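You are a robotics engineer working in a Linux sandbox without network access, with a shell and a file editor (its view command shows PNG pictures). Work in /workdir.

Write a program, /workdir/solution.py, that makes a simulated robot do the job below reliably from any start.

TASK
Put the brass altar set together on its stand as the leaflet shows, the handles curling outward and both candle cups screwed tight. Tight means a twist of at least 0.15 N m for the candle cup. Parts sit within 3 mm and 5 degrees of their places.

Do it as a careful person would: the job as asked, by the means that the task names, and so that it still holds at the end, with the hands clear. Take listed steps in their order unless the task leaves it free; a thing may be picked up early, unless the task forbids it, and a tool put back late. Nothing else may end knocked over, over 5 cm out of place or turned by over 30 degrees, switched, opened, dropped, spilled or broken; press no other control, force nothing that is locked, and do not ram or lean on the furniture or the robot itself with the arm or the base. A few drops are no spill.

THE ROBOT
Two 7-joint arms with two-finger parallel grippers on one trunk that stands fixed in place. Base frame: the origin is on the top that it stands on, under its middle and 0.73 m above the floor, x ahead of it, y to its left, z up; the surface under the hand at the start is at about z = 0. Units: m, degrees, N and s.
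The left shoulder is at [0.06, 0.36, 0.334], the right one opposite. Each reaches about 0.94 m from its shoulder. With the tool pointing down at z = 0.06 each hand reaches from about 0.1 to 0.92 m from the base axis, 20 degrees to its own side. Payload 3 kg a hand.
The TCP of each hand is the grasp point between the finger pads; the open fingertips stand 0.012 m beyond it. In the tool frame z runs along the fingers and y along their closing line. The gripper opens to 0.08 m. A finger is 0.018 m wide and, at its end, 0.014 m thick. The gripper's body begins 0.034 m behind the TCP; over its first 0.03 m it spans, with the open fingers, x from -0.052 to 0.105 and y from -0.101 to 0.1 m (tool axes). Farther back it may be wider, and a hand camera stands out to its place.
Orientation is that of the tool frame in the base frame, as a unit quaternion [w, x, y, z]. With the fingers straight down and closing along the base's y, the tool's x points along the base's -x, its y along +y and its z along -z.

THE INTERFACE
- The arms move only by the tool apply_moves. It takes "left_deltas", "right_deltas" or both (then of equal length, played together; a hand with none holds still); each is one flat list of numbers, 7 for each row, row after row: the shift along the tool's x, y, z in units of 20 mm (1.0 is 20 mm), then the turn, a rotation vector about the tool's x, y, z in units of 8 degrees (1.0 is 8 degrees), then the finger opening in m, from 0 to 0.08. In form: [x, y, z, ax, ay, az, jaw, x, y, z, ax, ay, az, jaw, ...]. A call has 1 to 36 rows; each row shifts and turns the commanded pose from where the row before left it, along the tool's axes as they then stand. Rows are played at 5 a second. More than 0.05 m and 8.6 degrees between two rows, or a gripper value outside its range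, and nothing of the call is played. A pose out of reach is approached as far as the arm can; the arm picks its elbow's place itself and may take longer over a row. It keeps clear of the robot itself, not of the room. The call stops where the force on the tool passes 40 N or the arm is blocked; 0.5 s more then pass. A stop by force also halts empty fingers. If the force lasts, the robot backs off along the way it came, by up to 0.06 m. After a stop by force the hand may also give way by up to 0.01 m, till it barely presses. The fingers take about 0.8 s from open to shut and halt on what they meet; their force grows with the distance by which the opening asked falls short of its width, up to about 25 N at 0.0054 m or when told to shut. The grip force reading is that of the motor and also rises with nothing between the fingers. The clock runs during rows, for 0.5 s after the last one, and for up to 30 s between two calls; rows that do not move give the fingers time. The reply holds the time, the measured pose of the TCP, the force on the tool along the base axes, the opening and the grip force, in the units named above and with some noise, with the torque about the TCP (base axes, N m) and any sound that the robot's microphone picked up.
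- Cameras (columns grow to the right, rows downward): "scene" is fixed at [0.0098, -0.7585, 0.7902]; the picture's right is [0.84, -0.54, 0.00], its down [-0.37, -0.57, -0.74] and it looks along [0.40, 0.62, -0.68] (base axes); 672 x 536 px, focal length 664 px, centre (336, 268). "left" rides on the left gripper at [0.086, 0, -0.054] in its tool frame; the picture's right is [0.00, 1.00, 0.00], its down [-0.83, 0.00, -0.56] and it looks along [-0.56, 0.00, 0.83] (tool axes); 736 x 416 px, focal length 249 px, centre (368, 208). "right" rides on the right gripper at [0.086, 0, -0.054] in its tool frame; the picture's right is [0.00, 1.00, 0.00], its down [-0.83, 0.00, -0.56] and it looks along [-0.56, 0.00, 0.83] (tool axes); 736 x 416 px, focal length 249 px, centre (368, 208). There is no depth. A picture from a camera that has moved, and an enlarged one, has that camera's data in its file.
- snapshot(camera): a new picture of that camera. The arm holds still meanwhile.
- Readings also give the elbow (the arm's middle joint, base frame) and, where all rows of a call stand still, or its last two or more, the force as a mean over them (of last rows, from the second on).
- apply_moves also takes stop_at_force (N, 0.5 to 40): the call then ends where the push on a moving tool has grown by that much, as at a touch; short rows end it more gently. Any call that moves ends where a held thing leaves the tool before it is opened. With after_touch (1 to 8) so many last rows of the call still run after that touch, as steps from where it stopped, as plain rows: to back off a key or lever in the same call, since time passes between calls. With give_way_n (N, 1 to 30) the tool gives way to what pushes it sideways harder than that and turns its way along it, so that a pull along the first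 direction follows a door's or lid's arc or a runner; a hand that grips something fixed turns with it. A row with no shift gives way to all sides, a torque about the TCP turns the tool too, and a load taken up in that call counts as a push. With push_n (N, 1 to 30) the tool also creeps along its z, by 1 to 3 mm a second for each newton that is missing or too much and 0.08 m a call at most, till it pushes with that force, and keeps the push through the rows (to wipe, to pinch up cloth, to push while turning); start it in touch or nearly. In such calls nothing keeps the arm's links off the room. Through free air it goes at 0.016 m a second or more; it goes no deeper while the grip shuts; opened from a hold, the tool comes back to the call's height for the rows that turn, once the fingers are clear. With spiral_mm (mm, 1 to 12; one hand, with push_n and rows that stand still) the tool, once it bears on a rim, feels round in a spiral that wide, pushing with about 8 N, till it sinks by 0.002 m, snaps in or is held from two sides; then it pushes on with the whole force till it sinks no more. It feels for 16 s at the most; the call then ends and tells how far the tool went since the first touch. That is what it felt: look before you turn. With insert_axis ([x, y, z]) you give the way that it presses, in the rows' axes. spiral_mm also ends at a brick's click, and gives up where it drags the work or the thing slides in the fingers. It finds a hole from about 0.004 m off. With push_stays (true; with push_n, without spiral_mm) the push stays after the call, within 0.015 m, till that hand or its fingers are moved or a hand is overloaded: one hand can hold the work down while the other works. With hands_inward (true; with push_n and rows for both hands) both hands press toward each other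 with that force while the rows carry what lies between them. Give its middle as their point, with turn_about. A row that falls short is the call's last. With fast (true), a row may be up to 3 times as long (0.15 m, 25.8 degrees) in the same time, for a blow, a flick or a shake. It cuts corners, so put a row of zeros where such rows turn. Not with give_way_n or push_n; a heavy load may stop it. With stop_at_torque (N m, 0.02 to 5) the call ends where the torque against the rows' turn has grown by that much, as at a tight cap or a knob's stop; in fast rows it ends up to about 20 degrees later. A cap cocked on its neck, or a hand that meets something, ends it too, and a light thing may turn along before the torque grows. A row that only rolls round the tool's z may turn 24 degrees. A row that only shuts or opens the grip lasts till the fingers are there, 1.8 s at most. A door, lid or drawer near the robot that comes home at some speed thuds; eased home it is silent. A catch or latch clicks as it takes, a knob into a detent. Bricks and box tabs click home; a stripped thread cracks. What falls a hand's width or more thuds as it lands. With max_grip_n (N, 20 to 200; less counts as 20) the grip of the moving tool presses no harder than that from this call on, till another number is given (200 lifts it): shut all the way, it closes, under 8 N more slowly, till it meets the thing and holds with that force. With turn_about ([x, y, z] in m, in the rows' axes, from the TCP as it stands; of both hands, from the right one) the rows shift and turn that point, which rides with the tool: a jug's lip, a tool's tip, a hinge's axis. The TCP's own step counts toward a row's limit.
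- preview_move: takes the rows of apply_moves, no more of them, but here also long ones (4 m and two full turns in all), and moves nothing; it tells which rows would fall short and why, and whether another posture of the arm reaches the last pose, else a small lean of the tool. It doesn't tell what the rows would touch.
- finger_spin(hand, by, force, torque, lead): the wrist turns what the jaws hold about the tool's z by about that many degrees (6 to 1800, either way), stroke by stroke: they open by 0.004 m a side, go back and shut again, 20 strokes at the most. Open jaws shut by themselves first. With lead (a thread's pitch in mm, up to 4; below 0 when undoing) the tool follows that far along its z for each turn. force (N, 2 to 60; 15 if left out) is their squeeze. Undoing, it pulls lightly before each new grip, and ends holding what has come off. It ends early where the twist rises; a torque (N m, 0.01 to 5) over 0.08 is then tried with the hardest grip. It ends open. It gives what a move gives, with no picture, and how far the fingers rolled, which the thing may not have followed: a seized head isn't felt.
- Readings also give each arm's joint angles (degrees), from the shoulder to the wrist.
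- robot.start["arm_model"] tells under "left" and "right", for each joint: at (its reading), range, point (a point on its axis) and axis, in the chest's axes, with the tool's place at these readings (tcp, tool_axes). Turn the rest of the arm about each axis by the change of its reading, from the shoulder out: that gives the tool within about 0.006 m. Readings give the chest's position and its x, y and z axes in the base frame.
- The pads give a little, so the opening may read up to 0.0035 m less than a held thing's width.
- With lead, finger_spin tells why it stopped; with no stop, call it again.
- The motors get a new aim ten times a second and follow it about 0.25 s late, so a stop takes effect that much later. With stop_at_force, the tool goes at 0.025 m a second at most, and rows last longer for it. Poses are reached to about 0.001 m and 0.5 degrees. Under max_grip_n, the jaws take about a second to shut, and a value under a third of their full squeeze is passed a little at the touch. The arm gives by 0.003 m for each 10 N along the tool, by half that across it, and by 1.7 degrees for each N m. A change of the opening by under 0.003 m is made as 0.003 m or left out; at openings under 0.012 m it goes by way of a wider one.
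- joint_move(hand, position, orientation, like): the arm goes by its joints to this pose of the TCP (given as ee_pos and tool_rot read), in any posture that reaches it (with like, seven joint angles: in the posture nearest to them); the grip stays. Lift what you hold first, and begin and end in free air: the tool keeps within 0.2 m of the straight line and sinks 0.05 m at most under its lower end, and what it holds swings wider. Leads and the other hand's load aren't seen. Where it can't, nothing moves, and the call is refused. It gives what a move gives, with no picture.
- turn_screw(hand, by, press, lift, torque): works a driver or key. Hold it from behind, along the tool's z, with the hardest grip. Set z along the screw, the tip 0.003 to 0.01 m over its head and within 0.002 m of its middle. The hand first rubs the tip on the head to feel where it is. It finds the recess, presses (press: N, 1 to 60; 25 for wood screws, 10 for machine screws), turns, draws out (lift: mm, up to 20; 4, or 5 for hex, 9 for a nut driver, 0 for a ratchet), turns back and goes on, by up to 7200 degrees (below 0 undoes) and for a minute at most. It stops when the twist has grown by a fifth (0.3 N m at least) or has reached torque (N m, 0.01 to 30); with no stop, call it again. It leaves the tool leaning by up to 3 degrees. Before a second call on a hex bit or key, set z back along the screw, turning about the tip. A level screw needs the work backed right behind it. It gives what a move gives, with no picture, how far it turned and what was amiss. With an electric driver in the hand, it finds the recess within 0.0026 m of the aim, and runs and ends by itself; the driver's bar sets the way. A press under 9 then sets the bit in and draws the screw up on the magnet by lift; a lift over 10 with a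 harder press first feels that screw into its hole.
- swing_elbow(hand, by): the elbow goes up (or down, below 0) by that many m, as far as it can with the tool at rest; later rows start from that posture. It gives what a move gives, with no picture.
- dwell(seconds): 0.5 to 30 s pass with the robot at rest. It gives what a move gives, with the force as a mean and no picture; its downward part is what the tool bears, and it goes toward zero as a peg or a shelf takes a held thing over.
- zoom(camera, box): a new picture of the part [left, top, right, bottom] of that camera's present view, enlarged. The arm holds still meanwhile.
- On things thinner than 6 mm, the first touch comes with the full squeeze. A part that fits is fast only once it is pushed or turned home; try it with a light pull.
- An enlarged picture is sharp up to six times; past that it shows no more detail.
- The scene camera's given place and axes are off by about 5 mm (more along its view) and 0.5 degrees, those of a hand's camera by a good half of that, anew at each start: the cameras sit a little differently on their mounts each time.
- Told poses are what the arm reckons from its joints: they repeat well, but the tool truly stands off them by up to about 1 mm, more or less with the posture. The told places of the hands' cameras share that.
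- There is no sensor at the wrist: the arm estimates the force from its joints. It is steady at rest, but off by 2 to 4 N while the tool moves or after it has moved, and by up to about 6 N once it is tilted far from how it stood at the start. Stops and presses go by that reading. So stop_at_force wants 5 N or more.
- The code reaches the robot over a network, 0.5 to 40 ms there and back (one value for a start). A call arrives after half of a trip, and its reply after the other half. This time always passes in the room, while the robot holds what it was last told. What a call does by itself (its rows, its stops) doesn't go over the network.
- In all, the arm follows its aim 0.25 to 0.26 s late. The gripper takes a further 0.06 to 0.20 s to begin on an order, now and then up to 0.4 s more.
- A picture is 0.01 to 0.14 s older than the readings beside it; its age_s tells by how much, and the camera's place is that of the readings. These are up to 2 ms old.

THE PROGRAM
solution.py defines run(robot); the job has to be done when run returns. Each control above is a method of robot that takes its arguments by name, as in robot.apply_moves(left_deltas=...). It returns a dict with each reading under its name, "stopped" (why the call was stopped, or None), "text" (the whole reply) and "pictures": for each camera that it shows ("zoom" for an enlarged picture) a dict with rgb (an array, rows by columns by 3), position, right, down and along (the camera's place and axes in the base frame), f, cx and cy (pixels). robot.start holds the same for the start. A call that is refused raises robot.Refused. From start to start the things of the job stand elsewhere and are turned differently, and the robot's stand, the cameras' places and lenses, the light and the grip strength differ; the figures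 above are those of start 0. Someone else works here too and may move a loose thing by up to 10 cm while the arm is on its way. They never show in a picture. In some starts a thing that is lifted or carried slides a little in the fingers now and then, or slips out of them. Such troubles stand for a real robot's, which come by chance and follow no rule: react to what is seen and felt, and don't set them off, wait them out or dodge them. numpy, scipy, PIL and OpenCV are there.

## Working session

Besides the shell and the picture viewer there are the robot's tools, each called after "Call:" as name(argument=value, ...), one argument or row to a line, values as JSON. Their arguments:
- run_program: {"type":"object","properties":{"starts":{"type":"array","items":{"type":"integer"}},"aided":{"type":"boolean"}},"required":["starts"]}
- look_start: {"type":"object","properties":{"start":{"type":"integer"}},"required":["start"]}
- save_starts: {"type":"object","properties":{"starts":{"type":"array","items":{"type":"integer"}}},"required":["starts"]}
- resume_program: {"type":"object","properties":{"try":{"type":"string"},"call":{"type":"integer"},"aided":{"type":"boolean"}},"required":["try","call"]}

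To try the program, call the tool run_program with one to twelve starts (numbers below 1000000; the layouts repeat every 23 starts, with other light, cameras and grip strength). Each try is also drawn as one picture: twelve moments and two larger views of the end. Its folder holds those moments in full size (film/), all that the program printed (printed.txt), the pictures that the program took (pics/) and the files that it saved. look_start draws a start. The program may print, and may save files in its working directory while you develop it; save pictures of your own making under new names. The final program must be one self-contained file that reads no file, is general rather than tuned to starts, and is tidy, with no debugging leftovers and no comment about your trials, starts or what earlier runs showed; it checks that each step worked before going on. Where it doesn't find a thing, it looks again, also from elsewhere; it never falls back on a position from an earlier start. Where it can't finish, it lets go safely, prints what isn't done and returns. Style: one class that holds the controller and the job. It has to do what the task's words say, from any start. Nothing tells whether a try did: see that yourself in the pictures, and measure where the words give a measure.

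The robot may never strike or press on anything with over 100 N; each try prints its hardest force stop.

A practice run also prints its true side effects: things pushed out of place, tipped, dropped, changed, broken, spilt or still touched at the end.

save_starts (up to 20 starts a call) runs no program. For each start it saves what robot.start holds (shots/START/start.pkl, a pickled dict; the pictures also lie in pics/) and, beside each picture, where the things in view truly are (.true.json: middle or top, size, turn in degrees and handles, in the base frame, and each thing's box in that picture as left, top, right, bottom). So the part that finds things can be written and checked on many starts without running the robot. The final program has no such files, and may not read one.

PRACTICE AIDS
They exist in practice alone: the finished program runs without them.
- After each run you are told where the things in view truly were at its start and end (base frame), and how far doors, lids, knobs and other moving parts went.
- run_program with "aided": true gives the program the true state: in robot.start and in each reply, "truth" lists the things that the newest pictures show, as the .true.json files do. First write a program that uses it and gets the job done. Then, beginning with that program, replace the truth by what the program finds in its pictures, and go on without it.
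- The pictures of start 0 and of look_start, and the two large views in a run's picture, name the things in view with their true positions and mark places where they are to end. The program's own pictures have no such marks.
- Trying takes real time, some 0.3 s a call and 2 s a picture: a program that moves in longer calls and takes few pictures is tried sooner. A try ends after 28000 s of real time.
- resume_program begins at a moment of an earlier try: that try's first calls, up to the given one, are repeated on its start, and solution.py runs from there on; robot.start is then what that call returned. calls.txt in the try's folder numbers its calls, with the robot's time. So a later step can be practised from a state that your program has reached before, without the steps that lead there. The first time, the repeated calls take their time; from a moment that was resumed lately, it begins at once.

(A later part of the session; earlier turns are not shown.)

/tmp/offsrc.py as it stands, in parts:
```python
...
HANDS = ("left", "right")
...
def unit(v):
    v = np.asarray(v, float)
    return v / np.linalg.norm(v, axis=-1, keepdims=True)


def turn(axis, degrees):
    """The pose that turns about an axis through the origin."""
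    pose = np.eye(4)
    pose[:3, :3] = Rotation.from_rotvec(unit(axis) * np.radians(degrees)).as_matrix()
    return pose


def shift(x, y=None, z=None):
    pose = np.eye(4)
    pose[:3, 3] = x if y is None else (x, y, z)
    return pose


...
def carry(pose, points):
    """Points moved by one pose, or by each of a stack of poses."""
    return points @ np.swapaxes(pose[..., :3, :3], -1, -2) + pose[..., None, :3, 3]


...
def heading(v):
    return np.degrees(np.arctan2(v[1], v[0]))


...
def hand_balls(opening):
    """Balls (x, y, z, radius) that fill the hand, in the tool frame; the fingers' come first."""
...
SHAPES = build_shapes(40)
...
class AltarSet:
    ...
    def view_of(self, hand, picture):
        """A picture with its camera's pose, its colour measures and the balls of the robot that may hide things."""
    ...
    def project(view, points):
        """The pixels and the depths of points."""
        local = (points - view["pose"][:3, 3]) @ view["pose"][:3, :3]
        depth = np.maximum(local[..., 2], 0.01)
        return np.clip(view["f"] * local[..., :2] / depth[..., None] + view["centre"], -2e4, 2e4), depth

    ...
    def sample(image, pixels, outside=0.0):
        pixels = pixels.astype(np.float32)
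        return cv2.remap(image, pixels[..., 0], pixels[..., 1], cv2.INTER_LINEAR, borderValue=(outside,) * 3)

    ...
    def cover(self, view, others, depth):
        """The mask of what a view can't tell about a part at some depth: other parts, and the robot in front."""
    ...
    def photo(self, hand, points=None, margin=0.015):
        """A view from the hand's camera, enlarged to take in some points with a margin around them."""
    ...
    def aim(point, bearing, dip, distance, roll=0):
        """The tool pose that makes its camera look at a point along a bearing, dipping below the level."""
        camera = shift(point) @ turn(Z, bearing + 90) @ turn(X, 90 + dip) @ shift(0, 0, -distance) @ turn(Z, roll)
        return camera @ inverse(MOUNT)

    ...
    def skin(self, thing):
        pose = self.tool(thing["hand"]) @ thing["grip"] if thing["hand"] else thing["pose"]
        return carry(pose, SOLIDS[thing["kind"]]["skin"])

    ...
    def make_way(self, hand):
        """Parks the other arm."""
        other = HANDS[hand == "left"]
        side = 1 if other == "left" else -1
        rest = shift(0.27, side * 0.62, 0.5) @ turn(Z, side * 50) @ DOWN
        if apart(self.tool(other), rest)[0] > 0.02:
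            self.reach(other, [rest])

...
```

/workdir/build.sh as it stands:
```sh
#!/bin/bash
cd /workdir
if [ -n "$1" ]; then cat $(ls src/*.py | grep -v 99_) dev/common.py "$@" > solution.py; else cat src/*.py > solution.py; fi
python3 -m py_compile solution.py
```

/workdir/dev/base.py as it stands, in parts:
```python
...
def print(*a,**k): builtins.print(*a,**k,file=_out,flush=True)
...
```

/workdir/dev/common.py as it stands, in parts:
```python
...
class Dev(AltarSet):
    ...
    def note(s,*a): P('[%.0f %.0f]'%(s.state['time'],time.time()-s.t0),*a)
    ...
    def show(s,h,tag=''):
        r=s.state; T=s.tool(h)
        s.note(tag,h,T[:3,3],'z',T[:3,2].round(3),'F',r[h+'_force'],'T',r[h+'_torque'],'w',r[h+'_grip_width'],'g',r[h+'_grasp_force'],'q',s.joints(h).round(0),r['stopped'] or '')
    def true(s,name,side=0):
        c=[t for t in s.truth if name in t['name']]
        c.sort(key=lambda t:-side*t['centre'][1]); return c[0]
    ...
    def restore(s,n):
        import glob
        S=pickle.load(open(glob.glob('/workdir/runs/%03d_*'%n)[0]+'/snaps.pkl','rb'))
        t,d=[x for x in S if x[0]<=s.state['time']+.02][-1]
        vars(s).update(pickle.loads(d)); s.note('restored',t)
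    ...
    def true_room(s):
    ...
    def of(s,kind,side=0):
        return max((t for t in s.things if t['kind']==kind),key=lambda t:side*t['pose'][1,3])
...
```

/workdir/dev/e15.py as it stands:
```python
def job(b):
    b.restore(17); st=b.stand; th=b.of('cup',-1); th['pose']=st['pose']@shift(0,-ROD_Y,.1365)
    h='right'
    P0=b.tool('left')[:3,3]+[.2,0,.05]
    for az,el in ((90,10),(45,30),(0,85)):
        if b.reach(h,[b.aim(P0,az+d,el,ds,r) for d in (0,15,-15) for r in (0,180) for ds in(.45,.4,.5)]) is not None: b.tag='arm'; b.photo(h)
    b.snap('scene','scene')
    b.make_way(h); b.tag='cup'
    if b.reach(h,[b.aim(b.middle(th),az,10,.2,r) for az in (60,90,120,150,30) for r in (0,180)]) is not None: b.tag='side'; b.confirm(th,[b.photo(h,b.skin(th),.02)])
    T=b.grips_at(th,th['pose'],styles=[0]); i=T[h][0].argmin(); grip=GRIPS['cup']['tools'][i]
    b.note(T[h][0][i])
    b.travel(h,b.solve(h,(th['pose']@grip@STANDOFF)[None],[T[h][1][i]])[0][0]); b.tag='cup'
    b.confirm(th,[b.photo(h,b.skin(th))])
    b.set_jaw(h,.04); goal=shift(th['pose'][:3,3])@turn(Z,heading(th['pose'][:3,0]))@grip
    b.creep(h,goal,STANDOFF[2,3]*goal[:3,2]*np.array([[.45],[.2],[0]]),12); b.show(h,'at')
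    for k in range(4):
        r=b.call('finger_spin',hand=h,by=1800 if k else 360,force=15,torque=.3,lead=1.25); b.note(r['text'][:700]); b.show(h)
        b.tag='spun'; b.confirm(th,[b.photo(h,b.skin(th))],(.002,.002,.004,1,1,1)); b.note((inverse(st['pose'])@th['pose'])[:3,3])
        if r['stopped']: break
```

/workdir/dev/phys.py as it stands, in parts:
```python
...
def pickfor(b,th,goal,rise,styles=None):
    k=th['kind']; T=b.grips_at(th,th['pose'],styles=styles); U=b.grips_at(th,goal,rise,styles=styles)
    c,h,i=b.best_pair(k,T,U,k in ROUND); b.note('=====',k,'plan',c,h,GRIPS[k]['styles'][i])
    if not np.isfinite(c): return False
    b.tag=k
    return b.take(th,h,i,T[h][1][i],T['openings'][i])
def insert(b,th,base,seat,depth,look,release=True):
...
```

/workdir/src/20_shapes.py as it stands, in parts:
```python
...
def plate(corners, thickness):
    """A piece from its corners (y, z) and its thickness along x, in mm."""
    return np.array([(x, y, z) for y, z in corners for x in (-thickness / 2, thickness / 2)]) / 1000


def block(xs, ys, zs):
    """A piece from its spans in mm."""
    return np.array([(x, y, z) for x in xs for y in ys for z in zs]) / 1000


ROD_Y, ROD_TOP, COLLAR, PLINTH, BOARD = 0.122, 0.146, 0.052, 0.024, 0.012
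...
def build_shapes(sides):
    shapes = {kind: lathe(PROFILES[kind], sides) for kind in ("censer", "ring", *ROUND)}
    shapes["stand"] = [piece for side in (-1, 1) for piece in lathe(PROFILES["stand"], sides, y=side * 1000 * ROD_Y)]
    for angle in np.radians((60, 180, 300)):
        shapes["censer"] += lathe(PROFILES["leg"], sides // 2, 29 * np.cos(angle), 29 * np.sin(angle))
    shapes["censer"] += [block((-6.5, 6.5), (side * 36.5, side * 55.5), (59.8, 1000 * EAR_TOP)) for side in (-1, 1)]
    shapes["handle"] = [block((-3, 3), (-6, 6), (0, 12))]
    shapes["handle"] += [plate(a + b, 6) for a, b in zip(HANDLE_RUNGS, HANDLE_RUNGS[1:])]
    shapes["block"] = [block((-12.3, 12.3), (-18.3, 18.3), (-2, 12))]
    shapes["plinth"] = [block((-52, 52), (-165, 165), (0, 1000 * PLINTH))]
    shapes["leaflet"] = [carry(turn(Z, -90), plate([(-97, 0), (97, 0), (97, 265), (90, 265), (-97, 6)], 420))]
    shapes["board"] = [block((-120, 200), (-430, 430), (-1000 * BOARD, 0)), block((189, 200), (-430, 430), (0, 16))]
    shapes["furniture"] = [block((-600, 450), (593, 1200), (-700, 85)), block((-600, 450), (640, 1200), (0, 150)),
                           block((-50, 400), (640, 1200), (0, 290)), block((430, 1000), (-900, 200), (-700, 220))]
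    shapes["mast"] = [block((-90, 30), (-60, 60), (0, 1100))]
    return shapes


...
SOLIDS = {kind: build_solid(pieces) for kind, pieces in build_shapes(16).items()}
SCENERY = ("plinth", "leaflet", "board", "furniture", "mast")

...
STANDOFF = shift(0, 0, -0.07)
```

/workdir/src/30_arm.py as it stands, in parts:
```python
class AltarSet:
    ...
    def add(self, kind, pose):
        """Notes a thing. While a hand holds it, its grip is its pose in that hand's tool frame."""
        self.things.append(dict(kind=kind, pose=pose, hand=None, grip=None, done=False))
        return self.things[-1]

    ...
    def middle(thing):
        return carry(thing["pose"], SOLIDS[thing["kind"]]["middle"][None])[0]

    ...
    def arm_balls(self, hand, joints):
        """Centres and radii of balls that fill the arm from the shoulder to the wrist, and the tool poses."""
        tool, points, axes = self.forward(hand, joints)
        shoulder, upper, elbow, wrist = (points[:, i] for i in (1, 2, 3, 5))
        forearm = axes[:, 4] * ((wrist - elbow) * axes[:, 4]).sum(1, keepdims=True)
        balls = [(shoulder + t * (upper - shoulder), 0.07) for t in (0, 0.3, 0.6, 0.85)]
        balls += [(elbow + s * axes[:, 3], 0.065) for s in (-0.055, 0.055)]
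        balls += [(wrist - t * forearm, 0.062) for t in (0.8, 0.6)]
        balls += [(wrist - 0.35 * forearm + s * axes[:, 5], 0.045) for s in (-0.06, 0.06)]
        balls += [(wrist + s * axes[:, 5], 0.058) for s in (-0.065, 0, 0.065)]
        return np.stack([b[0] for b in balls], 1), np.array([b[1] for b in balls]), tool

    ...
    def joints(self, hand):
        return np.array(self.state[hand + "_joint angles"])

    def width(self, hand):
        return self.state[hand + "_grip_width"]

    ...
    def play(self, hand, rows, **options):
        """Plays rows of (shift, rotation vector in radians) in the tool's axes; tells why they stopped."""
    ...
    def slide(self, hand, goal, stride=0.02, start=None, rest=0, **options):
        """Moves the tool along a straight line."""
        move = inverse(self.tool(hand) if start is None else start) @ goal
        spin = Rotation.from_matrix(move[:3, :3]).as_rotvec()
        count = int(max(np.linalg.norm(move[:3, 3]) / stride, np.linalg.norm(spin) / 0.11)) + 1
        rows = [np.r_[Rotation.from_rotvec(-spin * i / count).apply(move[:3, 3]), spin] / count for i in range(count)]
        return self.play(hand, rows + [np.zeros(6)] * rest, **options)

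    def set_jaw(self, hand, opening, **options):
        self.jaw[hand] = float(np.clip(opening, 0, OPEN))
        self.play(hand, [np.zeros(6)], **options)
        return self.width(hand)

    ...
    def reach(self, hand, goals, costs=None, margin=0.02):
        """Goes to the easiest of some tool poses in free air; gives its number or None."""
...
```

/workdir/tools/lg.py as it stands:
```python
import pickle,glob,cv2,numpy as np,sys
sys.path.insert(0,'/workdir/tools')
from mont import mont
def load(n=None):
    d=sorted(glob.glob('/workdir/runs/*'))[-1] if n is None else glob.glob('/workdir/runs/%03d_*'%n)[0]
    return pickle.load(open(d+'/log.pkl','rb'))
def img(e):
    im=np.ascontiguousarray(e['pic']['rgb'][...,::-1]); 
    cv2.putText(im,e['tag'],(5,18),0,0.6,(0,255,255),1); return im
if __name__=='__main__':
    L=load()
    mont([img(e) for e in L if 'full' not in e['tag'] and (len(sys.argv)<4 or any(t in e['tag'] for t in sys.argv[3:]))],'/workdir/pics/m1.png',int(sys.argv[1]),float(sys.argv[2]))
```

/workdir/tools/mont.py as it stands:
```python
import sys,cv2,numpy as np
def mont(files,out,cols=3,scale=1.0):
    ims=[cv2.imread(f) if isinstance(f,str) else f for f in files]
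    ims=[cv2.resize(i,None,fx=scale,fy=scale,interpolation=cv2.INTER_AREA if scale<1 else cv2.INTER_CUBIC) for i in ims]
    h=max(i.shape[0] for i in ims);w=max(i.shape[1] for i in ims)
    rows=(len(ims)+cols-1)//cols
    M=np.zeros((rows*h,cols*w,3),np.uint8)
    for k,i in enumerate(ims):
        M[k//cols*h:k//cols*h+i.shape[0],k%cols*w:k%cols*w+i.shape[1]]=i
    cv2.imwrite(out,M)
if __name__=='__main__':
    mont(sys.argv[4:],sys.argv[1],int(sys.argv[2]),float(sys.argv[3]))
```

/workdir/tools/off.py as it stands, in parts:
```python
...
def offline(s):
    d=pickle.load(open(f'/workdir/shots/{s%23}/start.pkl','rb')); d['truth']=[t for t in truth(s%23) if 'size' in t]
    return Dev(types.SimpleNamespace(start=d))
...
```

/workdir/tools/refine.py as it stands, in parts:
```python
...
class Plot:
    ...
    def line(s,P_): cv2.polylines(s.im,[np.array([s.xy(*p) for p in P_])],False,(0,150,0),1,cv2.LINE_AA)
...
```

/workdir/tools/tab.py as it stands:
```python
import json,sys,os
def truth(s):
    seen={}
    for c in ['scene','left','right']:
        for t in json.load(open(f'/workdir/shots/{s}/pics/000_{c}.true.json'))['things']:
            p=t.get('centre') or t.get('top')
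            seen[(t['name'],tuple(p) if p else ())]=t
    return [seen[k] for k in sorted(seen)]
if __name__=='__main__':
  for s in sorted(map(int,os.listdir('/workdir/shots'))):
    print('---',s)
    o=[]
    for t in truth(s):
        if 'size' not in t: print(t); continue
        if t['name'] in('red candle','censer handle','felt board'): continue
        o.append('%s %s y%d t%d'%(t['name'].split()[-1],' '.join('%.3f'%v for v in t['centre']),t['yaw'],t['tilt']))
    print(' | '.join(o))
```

```bash
cd /workdir && grep -E ' 41[5-9]\.' runs/017_start2/calls.txt; sed -i 's/^    for az,el in ((90,10),(45,30),(0,85)):/    for az,el in ((90,10),(110,30)):/; s/^    b.make_way(h); b.tag=.cup./    b.reach(h,[shift(.27,-.62,.5)@turn(Z,-50)@DOWN]); b.make_way(h); b.show("left"); assert b.tool("left")[1,3]>.5/' dev/e15.py; sed -i "s/b.note(r\['text'\]\[:700\])/b.note(r['text'][r['text'].find('chest axes'):])/; s/^    b.travel(h,/    assert b.travel(h,/" dev/e15.py; ./build.sh dev/phys.py dev/e15.py
```

```text
295 415.6 s apply_moves
296 417.4 s apply_moves
297 417.4 s zoom
298 419.1 s joint_move
```

Call:
resume_program(
  try="017_start2",
  call=297,
)

```text
start 2: the program ran to its end; ended at 542 s after 30 calls; force stops 0; side effects: none; picture: runs/019_start2/film.png
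truly, at the start (base frame, m): brass censer middle [0.47, 0.395, 0.064], turned -90.0 degrees; censer handle middle [0.45, 0.077, 0.049], turned 90.0 degrees; censer handle middle [0.45, -0.087, 0.049], turned -90.0 degrees; censer lid middle [0.324, -0.409, 0.04], turned 94.0 degrees; candlestick stem middle [0.297, 0.39, 0.045], turned 129.0 degrees; drip pan middle [0.25, 0.284, 0.021], turned 105.0 degrees; red candle middle [0.45, 0.155, 0.05], turned -90.0 degrees; candlestick stem middle [0.483, -0.232, 0.045], turned -15.0 degrees; drip pan middle [0.407, -0.402, 0.021], turned 98.0 degrees; red candle middle [0.45, -0.165, 0.05], turned -90.0 degrees; candle cup middle [0.387, 0.412, 0.026], turned -170.0 degrees; candle cup middle [0.39, -0.254, 0.026], turned 43.0 degrees; altar set leaflet middle [0.64, -0.005, 0.133], turned -90.0 degrees; felt board middle [0.375, -0.005, 0.014], turned -90.0 degrees; rosewood stand middle [0.335, -0.005, 0.085], turned -90.0 degrees
truly, at the end (base frame, m): brass censer middle [0.336, -0.006, 0.081], turned -90.0 degrees; censer handle middle [0.336, 0.047, 0.13], turned 91.0 degrees; censer handle middle [0.336, -0.058, 0.13], turned -91.0 degrees; censer lid middle [0.336, -0.006, 0.152], turned 31.0 degrees; candlestick stem middle [0.297, 0.39, 0.045], turned 129.0 degrees; drip pan middle [0.25, 0.284, 0.021], turned 105.0 degrees; red candle middle [0.45, 0.155, 0.05], turned -90.0 degrees; candlestick stem middle [0.335, -0.128, 0.097], turned -46.0 degrees; drip pan middle [0.335, -0.127, 0.139], turned 105.0 degrees; red candle middle [0.45, -0.165, 0.05], turned -90.0 degrees; candle cup middle [0.387, 0.408, 0.026], turned -80.0 degrees; candle cup middle [0.335, -0.128, 0.164], turned -38.0 degrees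; rosewood stand middle [0.335, -0.006, 0.085], turned -90.0 degrees; felt board middle [0.375, -0.005, 0.014], turned -90.0 degrees; altar set leaflet middle [0.642, -0.005, 0.133], turned -90.0 degrees
```

```bash
cd /workdir && cat $(ls -d runs/* | tail -1)/out.txt | cut -c1-730; python3 tools/lg.py 3 0.6
```

```text
[417 1] restored 417.4
[437 15]  left [0.2697 0.6202 0.4995] z [-0.002 -0.001 -1.   ] F [0.2, 0.1, 0.7] T [-0.01, -0.07, 0.0] w 0.0447 g 0.0 q [-62. -40.   7. 130.   5.  90.  -7.] 
[442 19] confirm cup 0.88 122 [-0.4688  0.5274  0.758 ] 0.4
[442 19] 1.149715332644336
[445 22] confirm cup 1.00 72 [ 0.0978 -0.3408  0.0782] 0.1
[451 25] at right [ 0.3334 -0.1277  0.1799] z [ 0.002  0.006 -1.   ] F [0.5, 2.0, 0.8] T [-0.11, 0.01, 0.23] w 0.04 g 0.1 q [  40.  -17.    0.  163.    0.   34. -140.] 
[471 59] chest axes: [[1.0, 0.0, 0.0], [0.0, 1.0, 0.0], [0.0, 0.0, 1.0]]
fingers rolled: 360.0
strokes: 3
[471 59]  right [ 0.3348 -0.1276  0.179 ] z [ 0.004  0.002 -1.   ] F [-0.4, 2.7, 1.6] T [-0.35, -0.13, -0.08] w 0.0409 g 0.0 q [ 14. -18.  29. 162.  15.  34.  30.] 
[471 60] confirm cup 0.67 103 [-0.2366  0.2046 -0.5388] 0.1
[471 60] [-0.0006 -0.1216  0.1368]
[540 203] chest axes: [[1.0, 0.0, 0.0], [0.0, 1.0, 0.0], [0.0, 0.0, 1.0]]
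fingers rolled: 734.0
strokes: 8
stopped: the twist at the wrist rose to the torque asked for
[540 203]  right [ 0.3348 -0.1284  0.1768] z [ 0.002 -0.001 -1.   ] F [0.5, 2.4, -0.5] T [-0.28, -0.06, 0.05] w 0.0409 g 0.1 q [ 18. -17.  25. 163.  13.  34.   4.] the twist at the wrist rose to the torque asked for
[540 204] confirm cup 0.77 105 [ 0.6665 -1.0013 -2.9786] 0.1
[540 204] [ 0.     -0.1226  0.1338]
```

```bash
cd /workdir && tail -2 runs/019_start2/calls.txt; cat > /tmp/t11.py <<'EOF'
exec(open('/workdir/tools/off.py').read())
b=offline(2); ims=[]
for e in load(19):
    if e['tag'] not in('arm','scene'): continue
    b.state=e['read']; p=e['pic']; im=np.ascontiguousarray(p['rgb'][...,::-1])
    C=shift(p['position']); C[:3,:3]=np.c_[p['right'],p['down'],p['along']]
    v=dict(pose=C,f=p['f'],centre=np.array([p['cx'],p['cy']])-.5)
    c,r,tool=b.arm_balls('left',b.joints('left')); own=hand_balls(.045)
    B=np.r_[np.c_[c[0],r],np.c_[carry(tool[0],own[:,:3]),own[:,3]]]
    mask=np.zeros(im.shape[:2],np.uint8)
    sph=unit(np.random.default_rng(0).normal(size=(300,3)))
    for ball in B:
        uv,d=b.project(v,ball[:3]+sph*ball[3])
        if d.min()>.02: cv2.fillConvexPoly(mask,cv2.convexHull(uv.astype(np.int32)),255)
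    cv2.drawContours(im,cv2.findContours(mask,cv2.RETR_LIST,cv2.CHAIN_APPROX_NONE)[0],-1,(0,0,255),1)
    ims.append(im); print(e['tag'])
mont(ims,'/workdir/pics/m1.png',2,1.0)
EOF
python3 /tmp/t11.py
```

```text
326 540.5 s zoom
327 541.6 s dwell
arm
arm
scene
```

View /workdir/pics/m1.png

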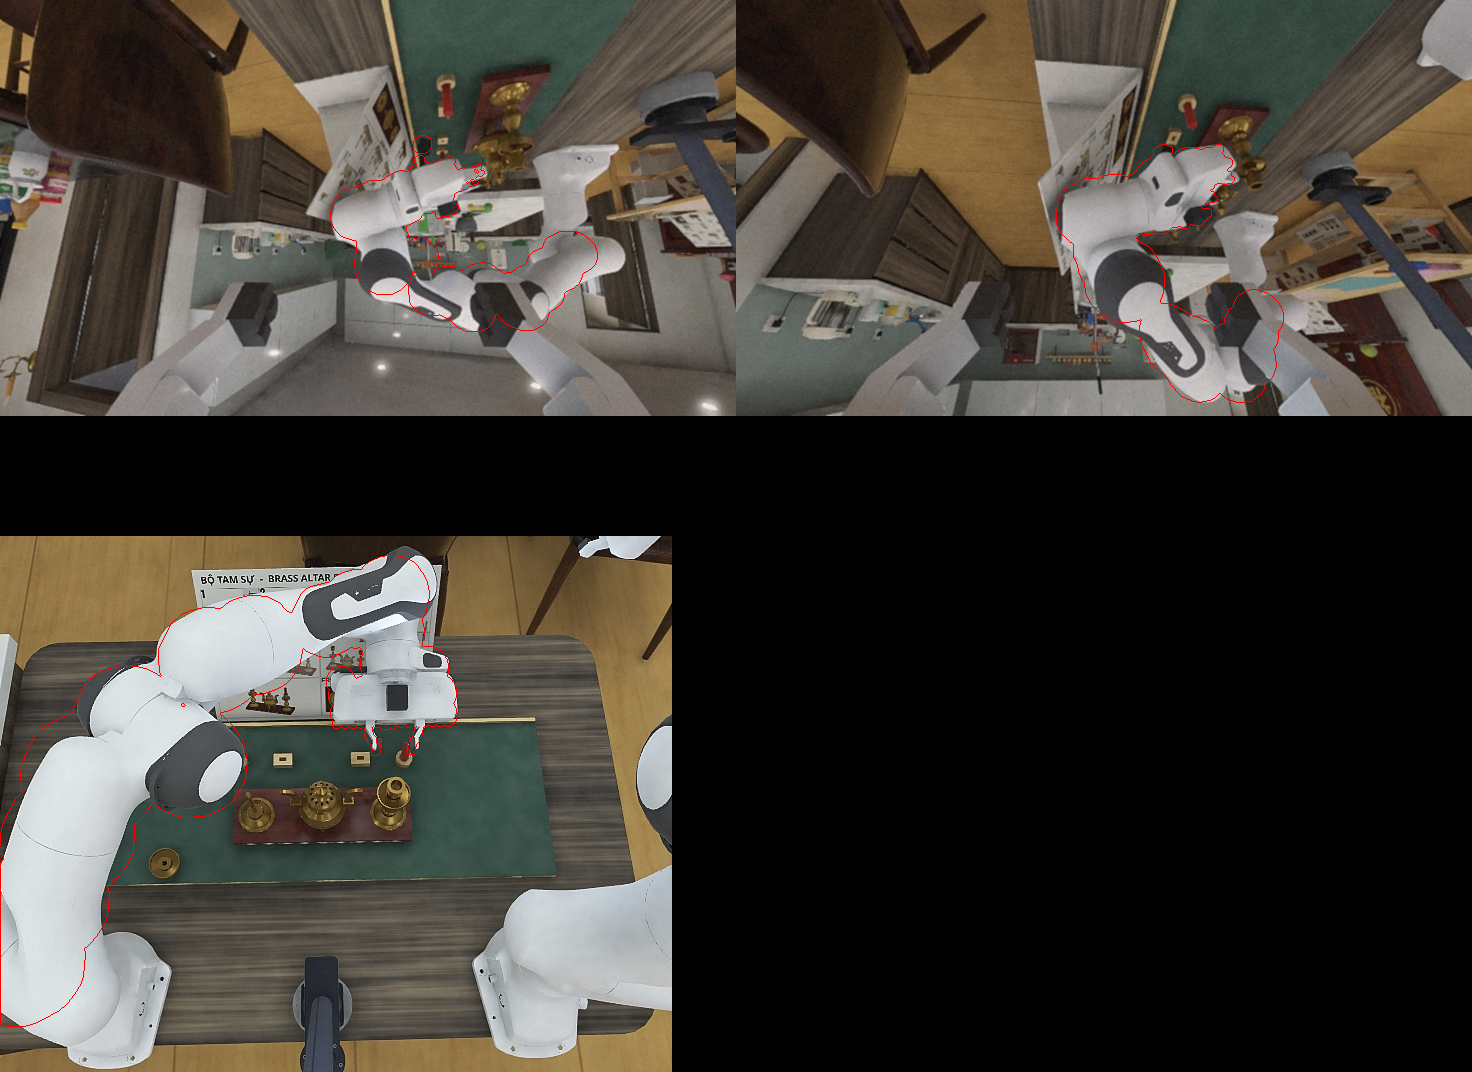

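```bash
cd /workdir && cat > /tmp/t11.py <<'EOF'
exec(open('/workdir/tools/off.py').read())
b=offline(2); ims=[]; b.true_room(); print(b.true('leaflet'))
L=b.of('leaflet')
for e in load(19):
    if e['tag'] not in('arm',): continue
    b.state=e['read']; p=e['pic']; im=np.ascontiguousarray(p['rgb'][...,::-1])
    C=shift(p['position']); C[:3,:3]=np.c_[p['right'],p['down'],p['along']]
    v=dict(pose=C,f=p['f'],centre=np.array([p['cx'],p['cy']])-.5)
    im=cv2.resize(im,None,fx=2,fy=2,interpolation=cv2.INTER_CUBIC)
    pts=carry(L['pose'],SHAPES['leaflet'][0]); uv=(b.project(v,pts)[0]*2+.5).astype(int)
    for i in range(10):
        cv2.line(im,uv[i].tolist(),uv[(i+2)%10].tolist(),(0,0,255),1); cv2.line(im,uv[i].tolist(),uv[i^1].tolist(),(0,0,255),1)
    ims.append(im[50:650,450:1050])
mont(ims,'/workdir/pics/m1.png',2,1.0)
EOF
python3 /tmp/t11.py
```

```text
{'name': 'altar set leaflet', 'centre': [0.64, -0.005, 0.133], 'size': [0.42, 0.193, 0.265], 'yaw': -90.0, 'tilt': 0, 'foot_top_z': [0.0, 0.265], 'box': [344, 83, 736, 315]}
```

View /workdir/pics/m1.png

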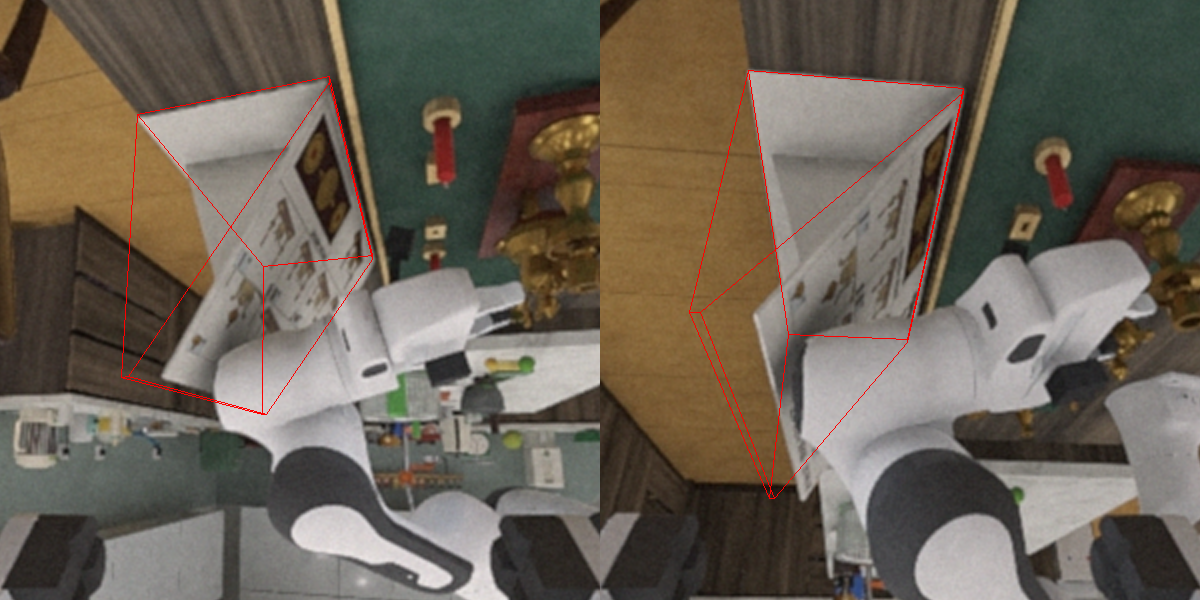

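```bash
cd /workdir && python3 - <<'EOF'
s=open('src/20_shapes.py').read()
s=s.replace("plate([(-97, 0), (97, 0), (97, 265), (90, 265), (-97, 6)], 420)","plate([(-105, 0), (100, 0), (70, 275), (45, 275), (-105, 12)], 436)")
open('src/20_shapes.py','w').write(s)
s=open('src/30_arm.py').read()
s=s.replace("balls += [(wrist + s * axes[:, 5], 0.058) for s in (-0.065, 0, 0.065)]","balls += [(wrist + s * axes[:, 5], 0.06) for s in (-0.075, 0, 0.075)]")
open('src/30_arm.py','w').write(s)
EOF
cat > dev/e16.py <<'EOF'
def job(b):
    b.restore(19); st=b.stand; th=b.of('cup',-1); h='right'
    b.set_jaw(h,0); b.show(h,'shut')
    def twist(n,d):
        for i in range(n):
            b.play(h,[np.r_[0,0,0,0,0,np.radians(d)],np.zeros(6),np.zeros(6)])
            b.note(d,'head %.1f'%heading(b.tool(h)[:3,0]),b.state[h+'_torque'],b.state[h+'_force'],b.width(h))
    b.tag='tw'; b.photo(h,b.skin(th))
    twist(4,1.5); b.photo(h,b.skin(th)); twist(12,-1.5); twist(5,-8); b.photo(h,b.skin(th)); twist(5,8); twist(10,2)
    b.set_jaw(h,.045); b.slide(h,b.tool(h)@STANDOFF)
    ca=b.of('candle',-1); seat=shift(0,0,.016)
    if pickfor(b,ca,th['pose']@seat,.05): insert(b,ca,th,seat,.02,b.skin(th))
EOF
./build.sh dev/phys.py dev/e16.py
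```

```text
(no output)
```

Call:
resume_program(
  try="019_start2",
  call=326,
)

```text
start 2: the program ran to its end; ended at 621 s after 72 calls; force stops 0; side effects: none; picture: runs/020_start2/film.png
truly, at the start (base frame, m): brass censer middle [0.47, 0.395, 0.064], turned -90.0 degrees; censer handle middle [0.45, 0.077, 0.049], turned 90.0 degrees; censer handle middle [0.45, -0.087, 0.049], turned -90.0 degrees; censer lid middle [0.324, -0.409, 0.04], turned 94.0 degrees; candlestick stem middle [0.297, 0.39, 0.045], turned 129.0 degrees; drip pan middle [0.25, 0.284, 0.021], turned 105.0 degrees; red candle middle [0.45, 0.155, 0.05], turned -90.0 degrees; candlestick stem middle [0.483, -0.232, 0.045], turned -15.0 degrees; drip pan middle [0.407, -0.402, 0.021], turned 98.0 degrees; red candle middle [0.45, -0.165, 0.05], turned -90.0 degrees; candle cup middle [0.387, 0.412, 0.026], turned -170.0 degrees; candle cup middle [0.39, -0.254, 0.026], turned 43.0 degrees; altar set leaflet middle [0.64, -0.005, 0.133], turned -90.0 degrees; felt board middle [0.375, -0.005, 0.014], turned -90.0 degrees; rosewood stand middle [0.335, -0.005, 0.085], turned -90.0 degrees
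truly, at the end (base frame, m): brass censer middle [0.336, -0.006, 0.081], turned -90.0 degrees; censer handle middle [0.336, -0.058, 0.13], turned -91.0 degrees; censer lid middle [0.336, -0.006, 0.152], turned 31.0 degrees; candlestick stem middle [0.297, 0.39, 0.045], turned 129.0 degrees; drip pan middle [0.25, 0.284, 0.021], turned 105.0 degrees; drip pan middle [0.335, -0.127, 0.139], turned 105.0 degrees; red candle middle [0.335, -0.127, 0.201], turned -91.0 degrees; candle cup middle [0.387, 0.408, 0.026], turned -80.0 degrees; candle cup middle [0.335, -0.128, 0.164], turned -38.0 degrees; rosewood stand middle [0.335, -0.006, 0.085], turned -90.0 degrees; felt board middle [0.375, -0.005, 0.014], turned -90.0 degrees; altar set leaflet middle [0.642, -0.005, 0.133], turned -90.0 degrees
truly, parts that move: herb spinner crank turns from 0 (shut) to 360 (open) degrees: -0 at the start, -0 to -0 on the way, -0 at the end
```

```bash
cd /workdir && cat $(ls -d runs/* | tail -1)/out.txt | cut -c1-200; python3 tools/lg.py 3 0.6
```

```text
[540 1] restored 540.5
[542 4] shut right [ 0.3348 -0.1284  0.1767] z [ 0.002  0.    -1.   ] F [0.6, 2.4, -0.2] T [-0.41, -0.07, 0.12] w 0.0258 g 25.2 q [ 18. -17.  25. 163.  13.  34.   4.] 
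[543 7] 1.5 head -154.0 [-0.18, 0.07, 0.41] [1.5, 2.8, 0.8] 0.0261
[544 10] 1.5 head -155.5 [-0.21, -0.13, 0.4] [-0.2, 1.1, -0.1] 0.0261
[545 13] 1.5 head -156.9 [-0.1, 0.11, 0.34] [1.7, 2.0, 0.2] 0.0264
[546 17] 1.5 head -158.4 [-0.4, 0.12, 0.12] [2.2, 2.9, 0.3] 0.0267
[548 20] -1.5 head -157.5 [0.26, 0.1, 0.0] [1.3, 0.5, 0.6] 0.0264
[549 23] -1.5 head -156.0 [0.12, 0.03, 0.01] [0.9, 0.9, 1.8] 0.0264
[550 27] -1.5 head -154.5 [0.08, 0.09, -0.09] [1.5, 0.7, 1.4] 0.0261
[551 30] -1.5 head -152.9 [-0.08, -0.07, -0.09] [0.3, 0.6, 0.1] 0.0258
[552 33] -1.5 head -152.0 [-0.03, 0.02, -0.09] [0.3, 1.7, 1.3] 0.0258
[553 37] -1.5 head -150.9 [-0.04, -0.04, -0.53] [0.3, 1.5, 0.4] 0.0258
[554 41] -1.5 head -149.3 [-0.28, -0.22, -0.44] [0.2, 1.7, 0.3] 0.0258
[556 44] -1.5 head -147.7 [-0.34, -0.34, -0.44] [-1.3, 3.2, -0.2] 0.0258
[557 48] -1.5 head -145.9 [-0.14, 0.13, -0.17] [-0.2, 2.9, 1.0] 0.0258
[558 53] -1.5 head -144.7 [-0.07, 0.2, -0.22] [0.3, 1.8, 1.9] 0.0258
[559 57] -1.5 head -142.9 [0.01, 0.19, -0.16] [0.4, 1.7, 2.2] 0.0258
[560 61] -1.5 head -141.8 [-0.04, 0.06, -0.26] [1.1, 1.2, -0.3] 0.0258
[561 65] -8 head -133.3 [-0.3, -0.05, -0.03] [0.1, 2.9, 0.5] 0.0258
[562 70] -8 head -125.3 [-0.48, 0.0, 0.04] [0.3, 3.2, 1.7] 0.0258
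[564 74] -8 head -117.3 [-0.29, -0.16, 0.13] [-1.1, 2.0, 0.0] 0.0258
[565 78] -8 head -109.2 [-0.16, -0.13, 0.11] [-1.2, 2.5, 1.7] 0.0258
[566 83] -8 head -101.1 [-0.03, 0.04, 0.01] [0.3, -0.1, 0.4] 0.0258
[567 88] 8 head -109.2 [-0.07, 0.06, 0.12] [0.6, 1.8, -0.2] 0.0258
[568 93] 8 head -117.3 [-0.12, -0.04, 0.0] [0.7, 2.0, 1.2] 0.0258
[570 97] 8 head -125.1 [-0.25, -0.11, 0.01] [-1.1, 2.6, 0.6] 0.0258
[571 102] 8 head -133.0 [-0.12, -0.01, 0.22] [0.4, 2.2, -0.1] 0.0258
[572 106] 8 head -141.0 [-0.25, -0.01, 0.3] [0.8, 2.4, 1.3] 0.0258
[573 110] 2 head -142.6 [-0.2, 0.12, 0.38] [1.8, 2.4, -0.4] 0.0258
[574 114] 2 head -144.8 [-0.39, -0.16, 0.32] [-0.5, 2.0, -0.4] 0.0258
[575 118] 2 head -146.4 [-0.09, 0.01, 0.4] [0.2, 0.8, 0.2] 0.0258
[576 123] 2 head -148.3 [-0.29, -0.08, 0.32] [0.1, 0.5, -0.1] 0.0258
[578 127] 2 head -150.5 [-0.17, 0.15, 0.49] [0.7, 2.1, -0.4] 0.0258
[579 131] 2 head -152.5 [-0.03, 0.13, 0.48] [0.7, 0.9, -0.1] 0.0258
[580 134] 2 head -154.3 [-0.51, 0.02, 0.37] [0.9, 2.5, 1.9] 0.0261
[581 138] 2 head -156.5 [-0.16, 0.09, 0.28] [1.7, 2.5, 2.0] 0.0264
[582 142] 2 head -158.6 [0.01, 0.1, 0.19] [0.7, 0.9, 0.8] 0.0267
[583 146] 2 head -160.7 [-0.35, -0.17, 0.15] [-0.5, 2.8, -0.8] 0.027
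[586 150] ===== candle plan 5.2288197875144765e-06 left 0
[601 162] confirm candle 0.97 89 [-0.2344  0.6144 -0.226 ] 0.2
[607 167] at grip None [-0.0046 -0.1039 -0.0264]
[608 169] shut left [ 0.4508 -0.1645  0.069 ] z [-0.006  0.001 -1.   ] F [1.3, -0.3, 0.7] T [0.04, -0.04, -0.06] w 0.0154 g 24.9 q [  53.   39.    0.  102.    0.   39. -112.] 
[610 171] lifted left [ 0.4508 -0.1643  0.1293] z [-0.008  0.001 -1.   ] F [-0.2, -0.8, -2.0] T [0.09, -0.06, 0.01] w 0.0154 g 24.9 q [  52.   33.    1.  103.   -0.   44. -112.] 
[610 172] in hand candle 0.87 178 [ 0.0847 -0.0206  0.3864] [ 0.0609 -0.2355  0.0021] w 0.0154
[612 176] in hand candle 0.87 142 [-0.0776 -0.0518  0.1463] [-0.1237 -0.7905  0.0096] w 0.0154
[612 176] confirm cup 1.00 26 [ 1.1737  1.2742 -0.2663] 0.0
[615 180] above None [-0.3123  0.1402 22.9024] ang 0.25
[615 180]  left [ 0.3356 -0.1272  0.2427] z [ 0.013  0.01  -1.   ] F [1.3, 1.8, -1.0] T [-0.16, -0.12, -0.03] w 0.0154 g 25.3 q [  57.    8.    4.  122.   -2.   50. -104.] 
[617 184] down stopped in row 7 (left hand): the force on the tool changed by as much as was asked; the commanded pose now lies on the row's line, as far along as the tool got [-0.4123  0.4402  0.9024
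[617 184]  left [ 0.3355 -0.1269  0.2207] z [ 0.013  0.01  -1.   ] F [-0.2, -1.1, 0.8] T [-0.03, -0.12, 0.01] w 0.0154 g 25.3 q [  56.   10.    4.  123.   -2.   47. -103.] stopped in row 7 (left hand)
[617 184] in hand candle 0.72 74 [-0.0582 -0.1043 -0.0327] [ 0.0215 -0.0951  0.0035] w 0.0154
[617 184] part in base [-0.3717  0.4818 16.9311]
[620 189] confirm candle 0.97 86 [-0.0278  0.2759 -0.1336] 0.1
[620 189] part in base [-0.0955  0.509  16.7981] lean 0.3
```

```bash
cd /workdir
cat > /tmp/t12.py <<'EOF'
exec(open('/workdir/tools/off.py').read())
ims=[]
for s in range(23):
    b=offline(s); b.true_room(); st=b.stand['pose']
    o=[]
    for h in HANDS:
        v=b.view_of(h,b.robot.start['pictures'][h])
        def col(p):
            uv=b.project(v,np.array([p]))[0]; return b.sample(v['rgb'],uv[None])[0,0]
        sd=1 if h=='left' else -1
        c=col(carry(st,np.array([[.16,sd*.23,0]]))[0]); ca=col(b.middle(b.of('candle',sd)))
        o.append('%s felt %s g/r %.2f candle %s'%(b.tool(h)[:3,3].round(2),c.round(),np.log((c[1]+6)/(c[0]+6)),ca.round()))
    print(s,st[:2,3],*o[:1],o[1][:20])
EOF
python3 /tmp/t12.py
```

```text
0 [ 0.335 -0.005] [0.48 0.23 0.27] felt [ 76. 106.  99.] g/r 0.31 candle [145.  53.  50.] [ 0.49 -0.26  0.28] 
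1 [0.335 0.095] [0.51 0.35 0.37] felt [59. 81. 73.] g/r 0.30 candle [137.  46.  42.] [ 0.55 -0.09  0.3 ] 
2 [ 0.335 -0.005] [0.6  0.19 0.31] felt [69. 95. 85.] g/r 0.29 candle [0. 0. 0.] [ 0.58 -0.19  0.34] 
3 [0.285 0.145] [0.39 0.54 0.32] felt [61. 83. 74.] g/r 0.28 candle [98. 29. 27.] [0.49 0.01 0.27] fel
4 [ 0.335 -0.005] [0.57 0.2  0.36] felt [53. 76. 67.] g/r 0.33 candle [125.  51.  44.] [ 0.5  -0.22  0.3 ] 
5 [0.335 0.045] [0.46 0.34 0.3 ] felt [53. 71. 63.] g/r 0.28 candle [97. 31. 26.] [ 0.57 -0.2   0.36] 
6 [ 0.335 -0.005] [0.6  0.26 0.35] felt [48. 67. 61.] g/r 0.29 candle [0. 0. 0.] [ 0.49 -0.2   0.27] Traceback (most recent call last):
  File "/tmp/t12.py", line 4, in <module>
    b=offline(s); b.true_room(); st=b.stand['pose']
                                    ^^^^^^^
AttributeError: 'Dev' object has no attribute 'stand'. Did you mean: 'state'?
```

```bash
cd /workdir && cat > src/50_find.py <<'EOF'

    # ------------------------------------------------------------ finding things

    @staticmethod
    def grid(centre, half, step):
        """Points of a level grid about a centre; its rows run along y and its columns along x."""
        xs, ys = (step * np.arange(-round(h / step), round(h / step) + 1) for h in half)
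        return centre + np.stack(np.broadcast_arrays(xs[None], ys[:, None], 0.0), -1)

    def flatten(self, view, image, grid, hidden):
        """An image laid onto a grid, and where on the grid it is not hidden."""
        pixels = self.project(view, grid)[0]
        return self.sample(image, pixels), self.sample(hidden, pixels, 255) < 64

    def find_board(self, views):
        """The pose of the felt board, whose origin is the stand's usual place on it, or None."""
        grid = self.grid((0.4, 0, BOARD), (0.35, 0.8), 0.002)
        votes = np.zeros((2, *grid.shape[:2]))
        for view in views:
            felt, seen = self.flatten(view, (view["red"] < -0.08).astype(np.float32), grid, self.cover(view, [], 1.0))
            votes += felt * seen, seen
        felt = ndimage.binary_opening(votes[0] > 0.5 * votes[1] + 0.01, iterations=2)
        labels, count = ndimage.label(felt)
        if not count:
            return None
        points = grid[labels == 1 + np.bincount(labels[felt] - 1).argmax()][:, :2]
        centre, size, angle = cv2.minAreaRect(points.astype(np.float32))
        self.note("board", centre, size, angle)
        if np.abs(np.sort(size) - (0.309, 0.86)).max() > 0.025:
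            return None
        return shift(*centre, BOARD) @ turn(Z, (angle + 45) % 90 - 45) @ shift(-0.0345, 0, 0)

    def visit(self, hand, point, bearing, dip, distance):
        """Brings a camera to look at a point about so; tells whether it got there."""
        ways = [(turned, steeper, farther, roll) for turned in (0, 20, -20, 40, -40) for steeper in (0, 12)
                for farther in (0, 0.06) for roll in (0, 180)]
        goals = [self.aim(point, bearing + turned, min(90, dip + steeper), distance + farther, roll)
                 for turned, steeper, farther, roll in ways]
        return self.reach(hand, goals, np.abs(ways) @ (0.015, 0.03, 6, 0)) is not None
EOF
python3 - <<'EOF'
s=open('/workdir/src/20_shapes.py').read()
s=s.replace('''    shapes["mast"] =''','''    shapes["unknown"] = [block((-150, 600), (-900, 900), (-700, 0))]
    shapes["mast"] =''')
s=s.replace('''SCENERY = ("plinth", "leaflet", "board", "furniture", "mast")''','''SCENERY = ("plinth", "leaflet", "board", "furniture", "mast", "unknown")''')
open('/workdir/src/20_shapes.py','w').write(s)
EOF
cat > dev/e17.py <<'EOF'
def job(b):
    b.add('mast',np.eye(4)); fog=b.add('unknown',shift(.35,0,.30))
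    for h in HANDS: b.slide(h,shift(0,0,.42-b.tool(h)[2,3])@b.tool(h),stride=.04)
    V=[]
    for h,sd in zip(HANDS,(1,-1)):
        b.make_way(h)
        for y in (.08,.42):
            if b.visit(h,(.36,sd*y,0),0,88,.46): b.tag='high'; V.append(b.photo(h))
            else: b.note('no high',h,y)
    B=b.find_board(V); b.note(B)
    for k in('board','furniture'): b.add(k,B)
    for y in(-.035,.035): b.add('leaflet',B@shift(.305,y,-BOARD))
    fog['pose']=B@shift(-.05,0,.15)
    for h,sd in (('right',-1),('left',1)):
        b.make_way(h)
        mid=carry(B,np.array([[0,0,.04]]))[0]; posts=carry(B,SOLIDS['stand']['skin'])
        for az,el in ((0,88),(180,55),(0,50),(90,55),(-90,55)):
            if b.visit(h,mid,az,el,.28): b.tag='mid'; b.photo(h); b.tag='stand'; b.photo(h,posts,.03)
            else: b.note('no mid',h,az,el)
        side=carry(B,np.array([[.04,sd*.36,.02]]))[0]
        for az,el in ((0,88),(180,55),(0,55),(sd*90,55)):
            if b.visit(h,side,az,el,.3): b.tag='side'; b.photo(h)
            else: b.note('no side',h,az,el)
    b.note('done')
EOF
./build.sh dev/e17.py
```

```text
(no output)
```

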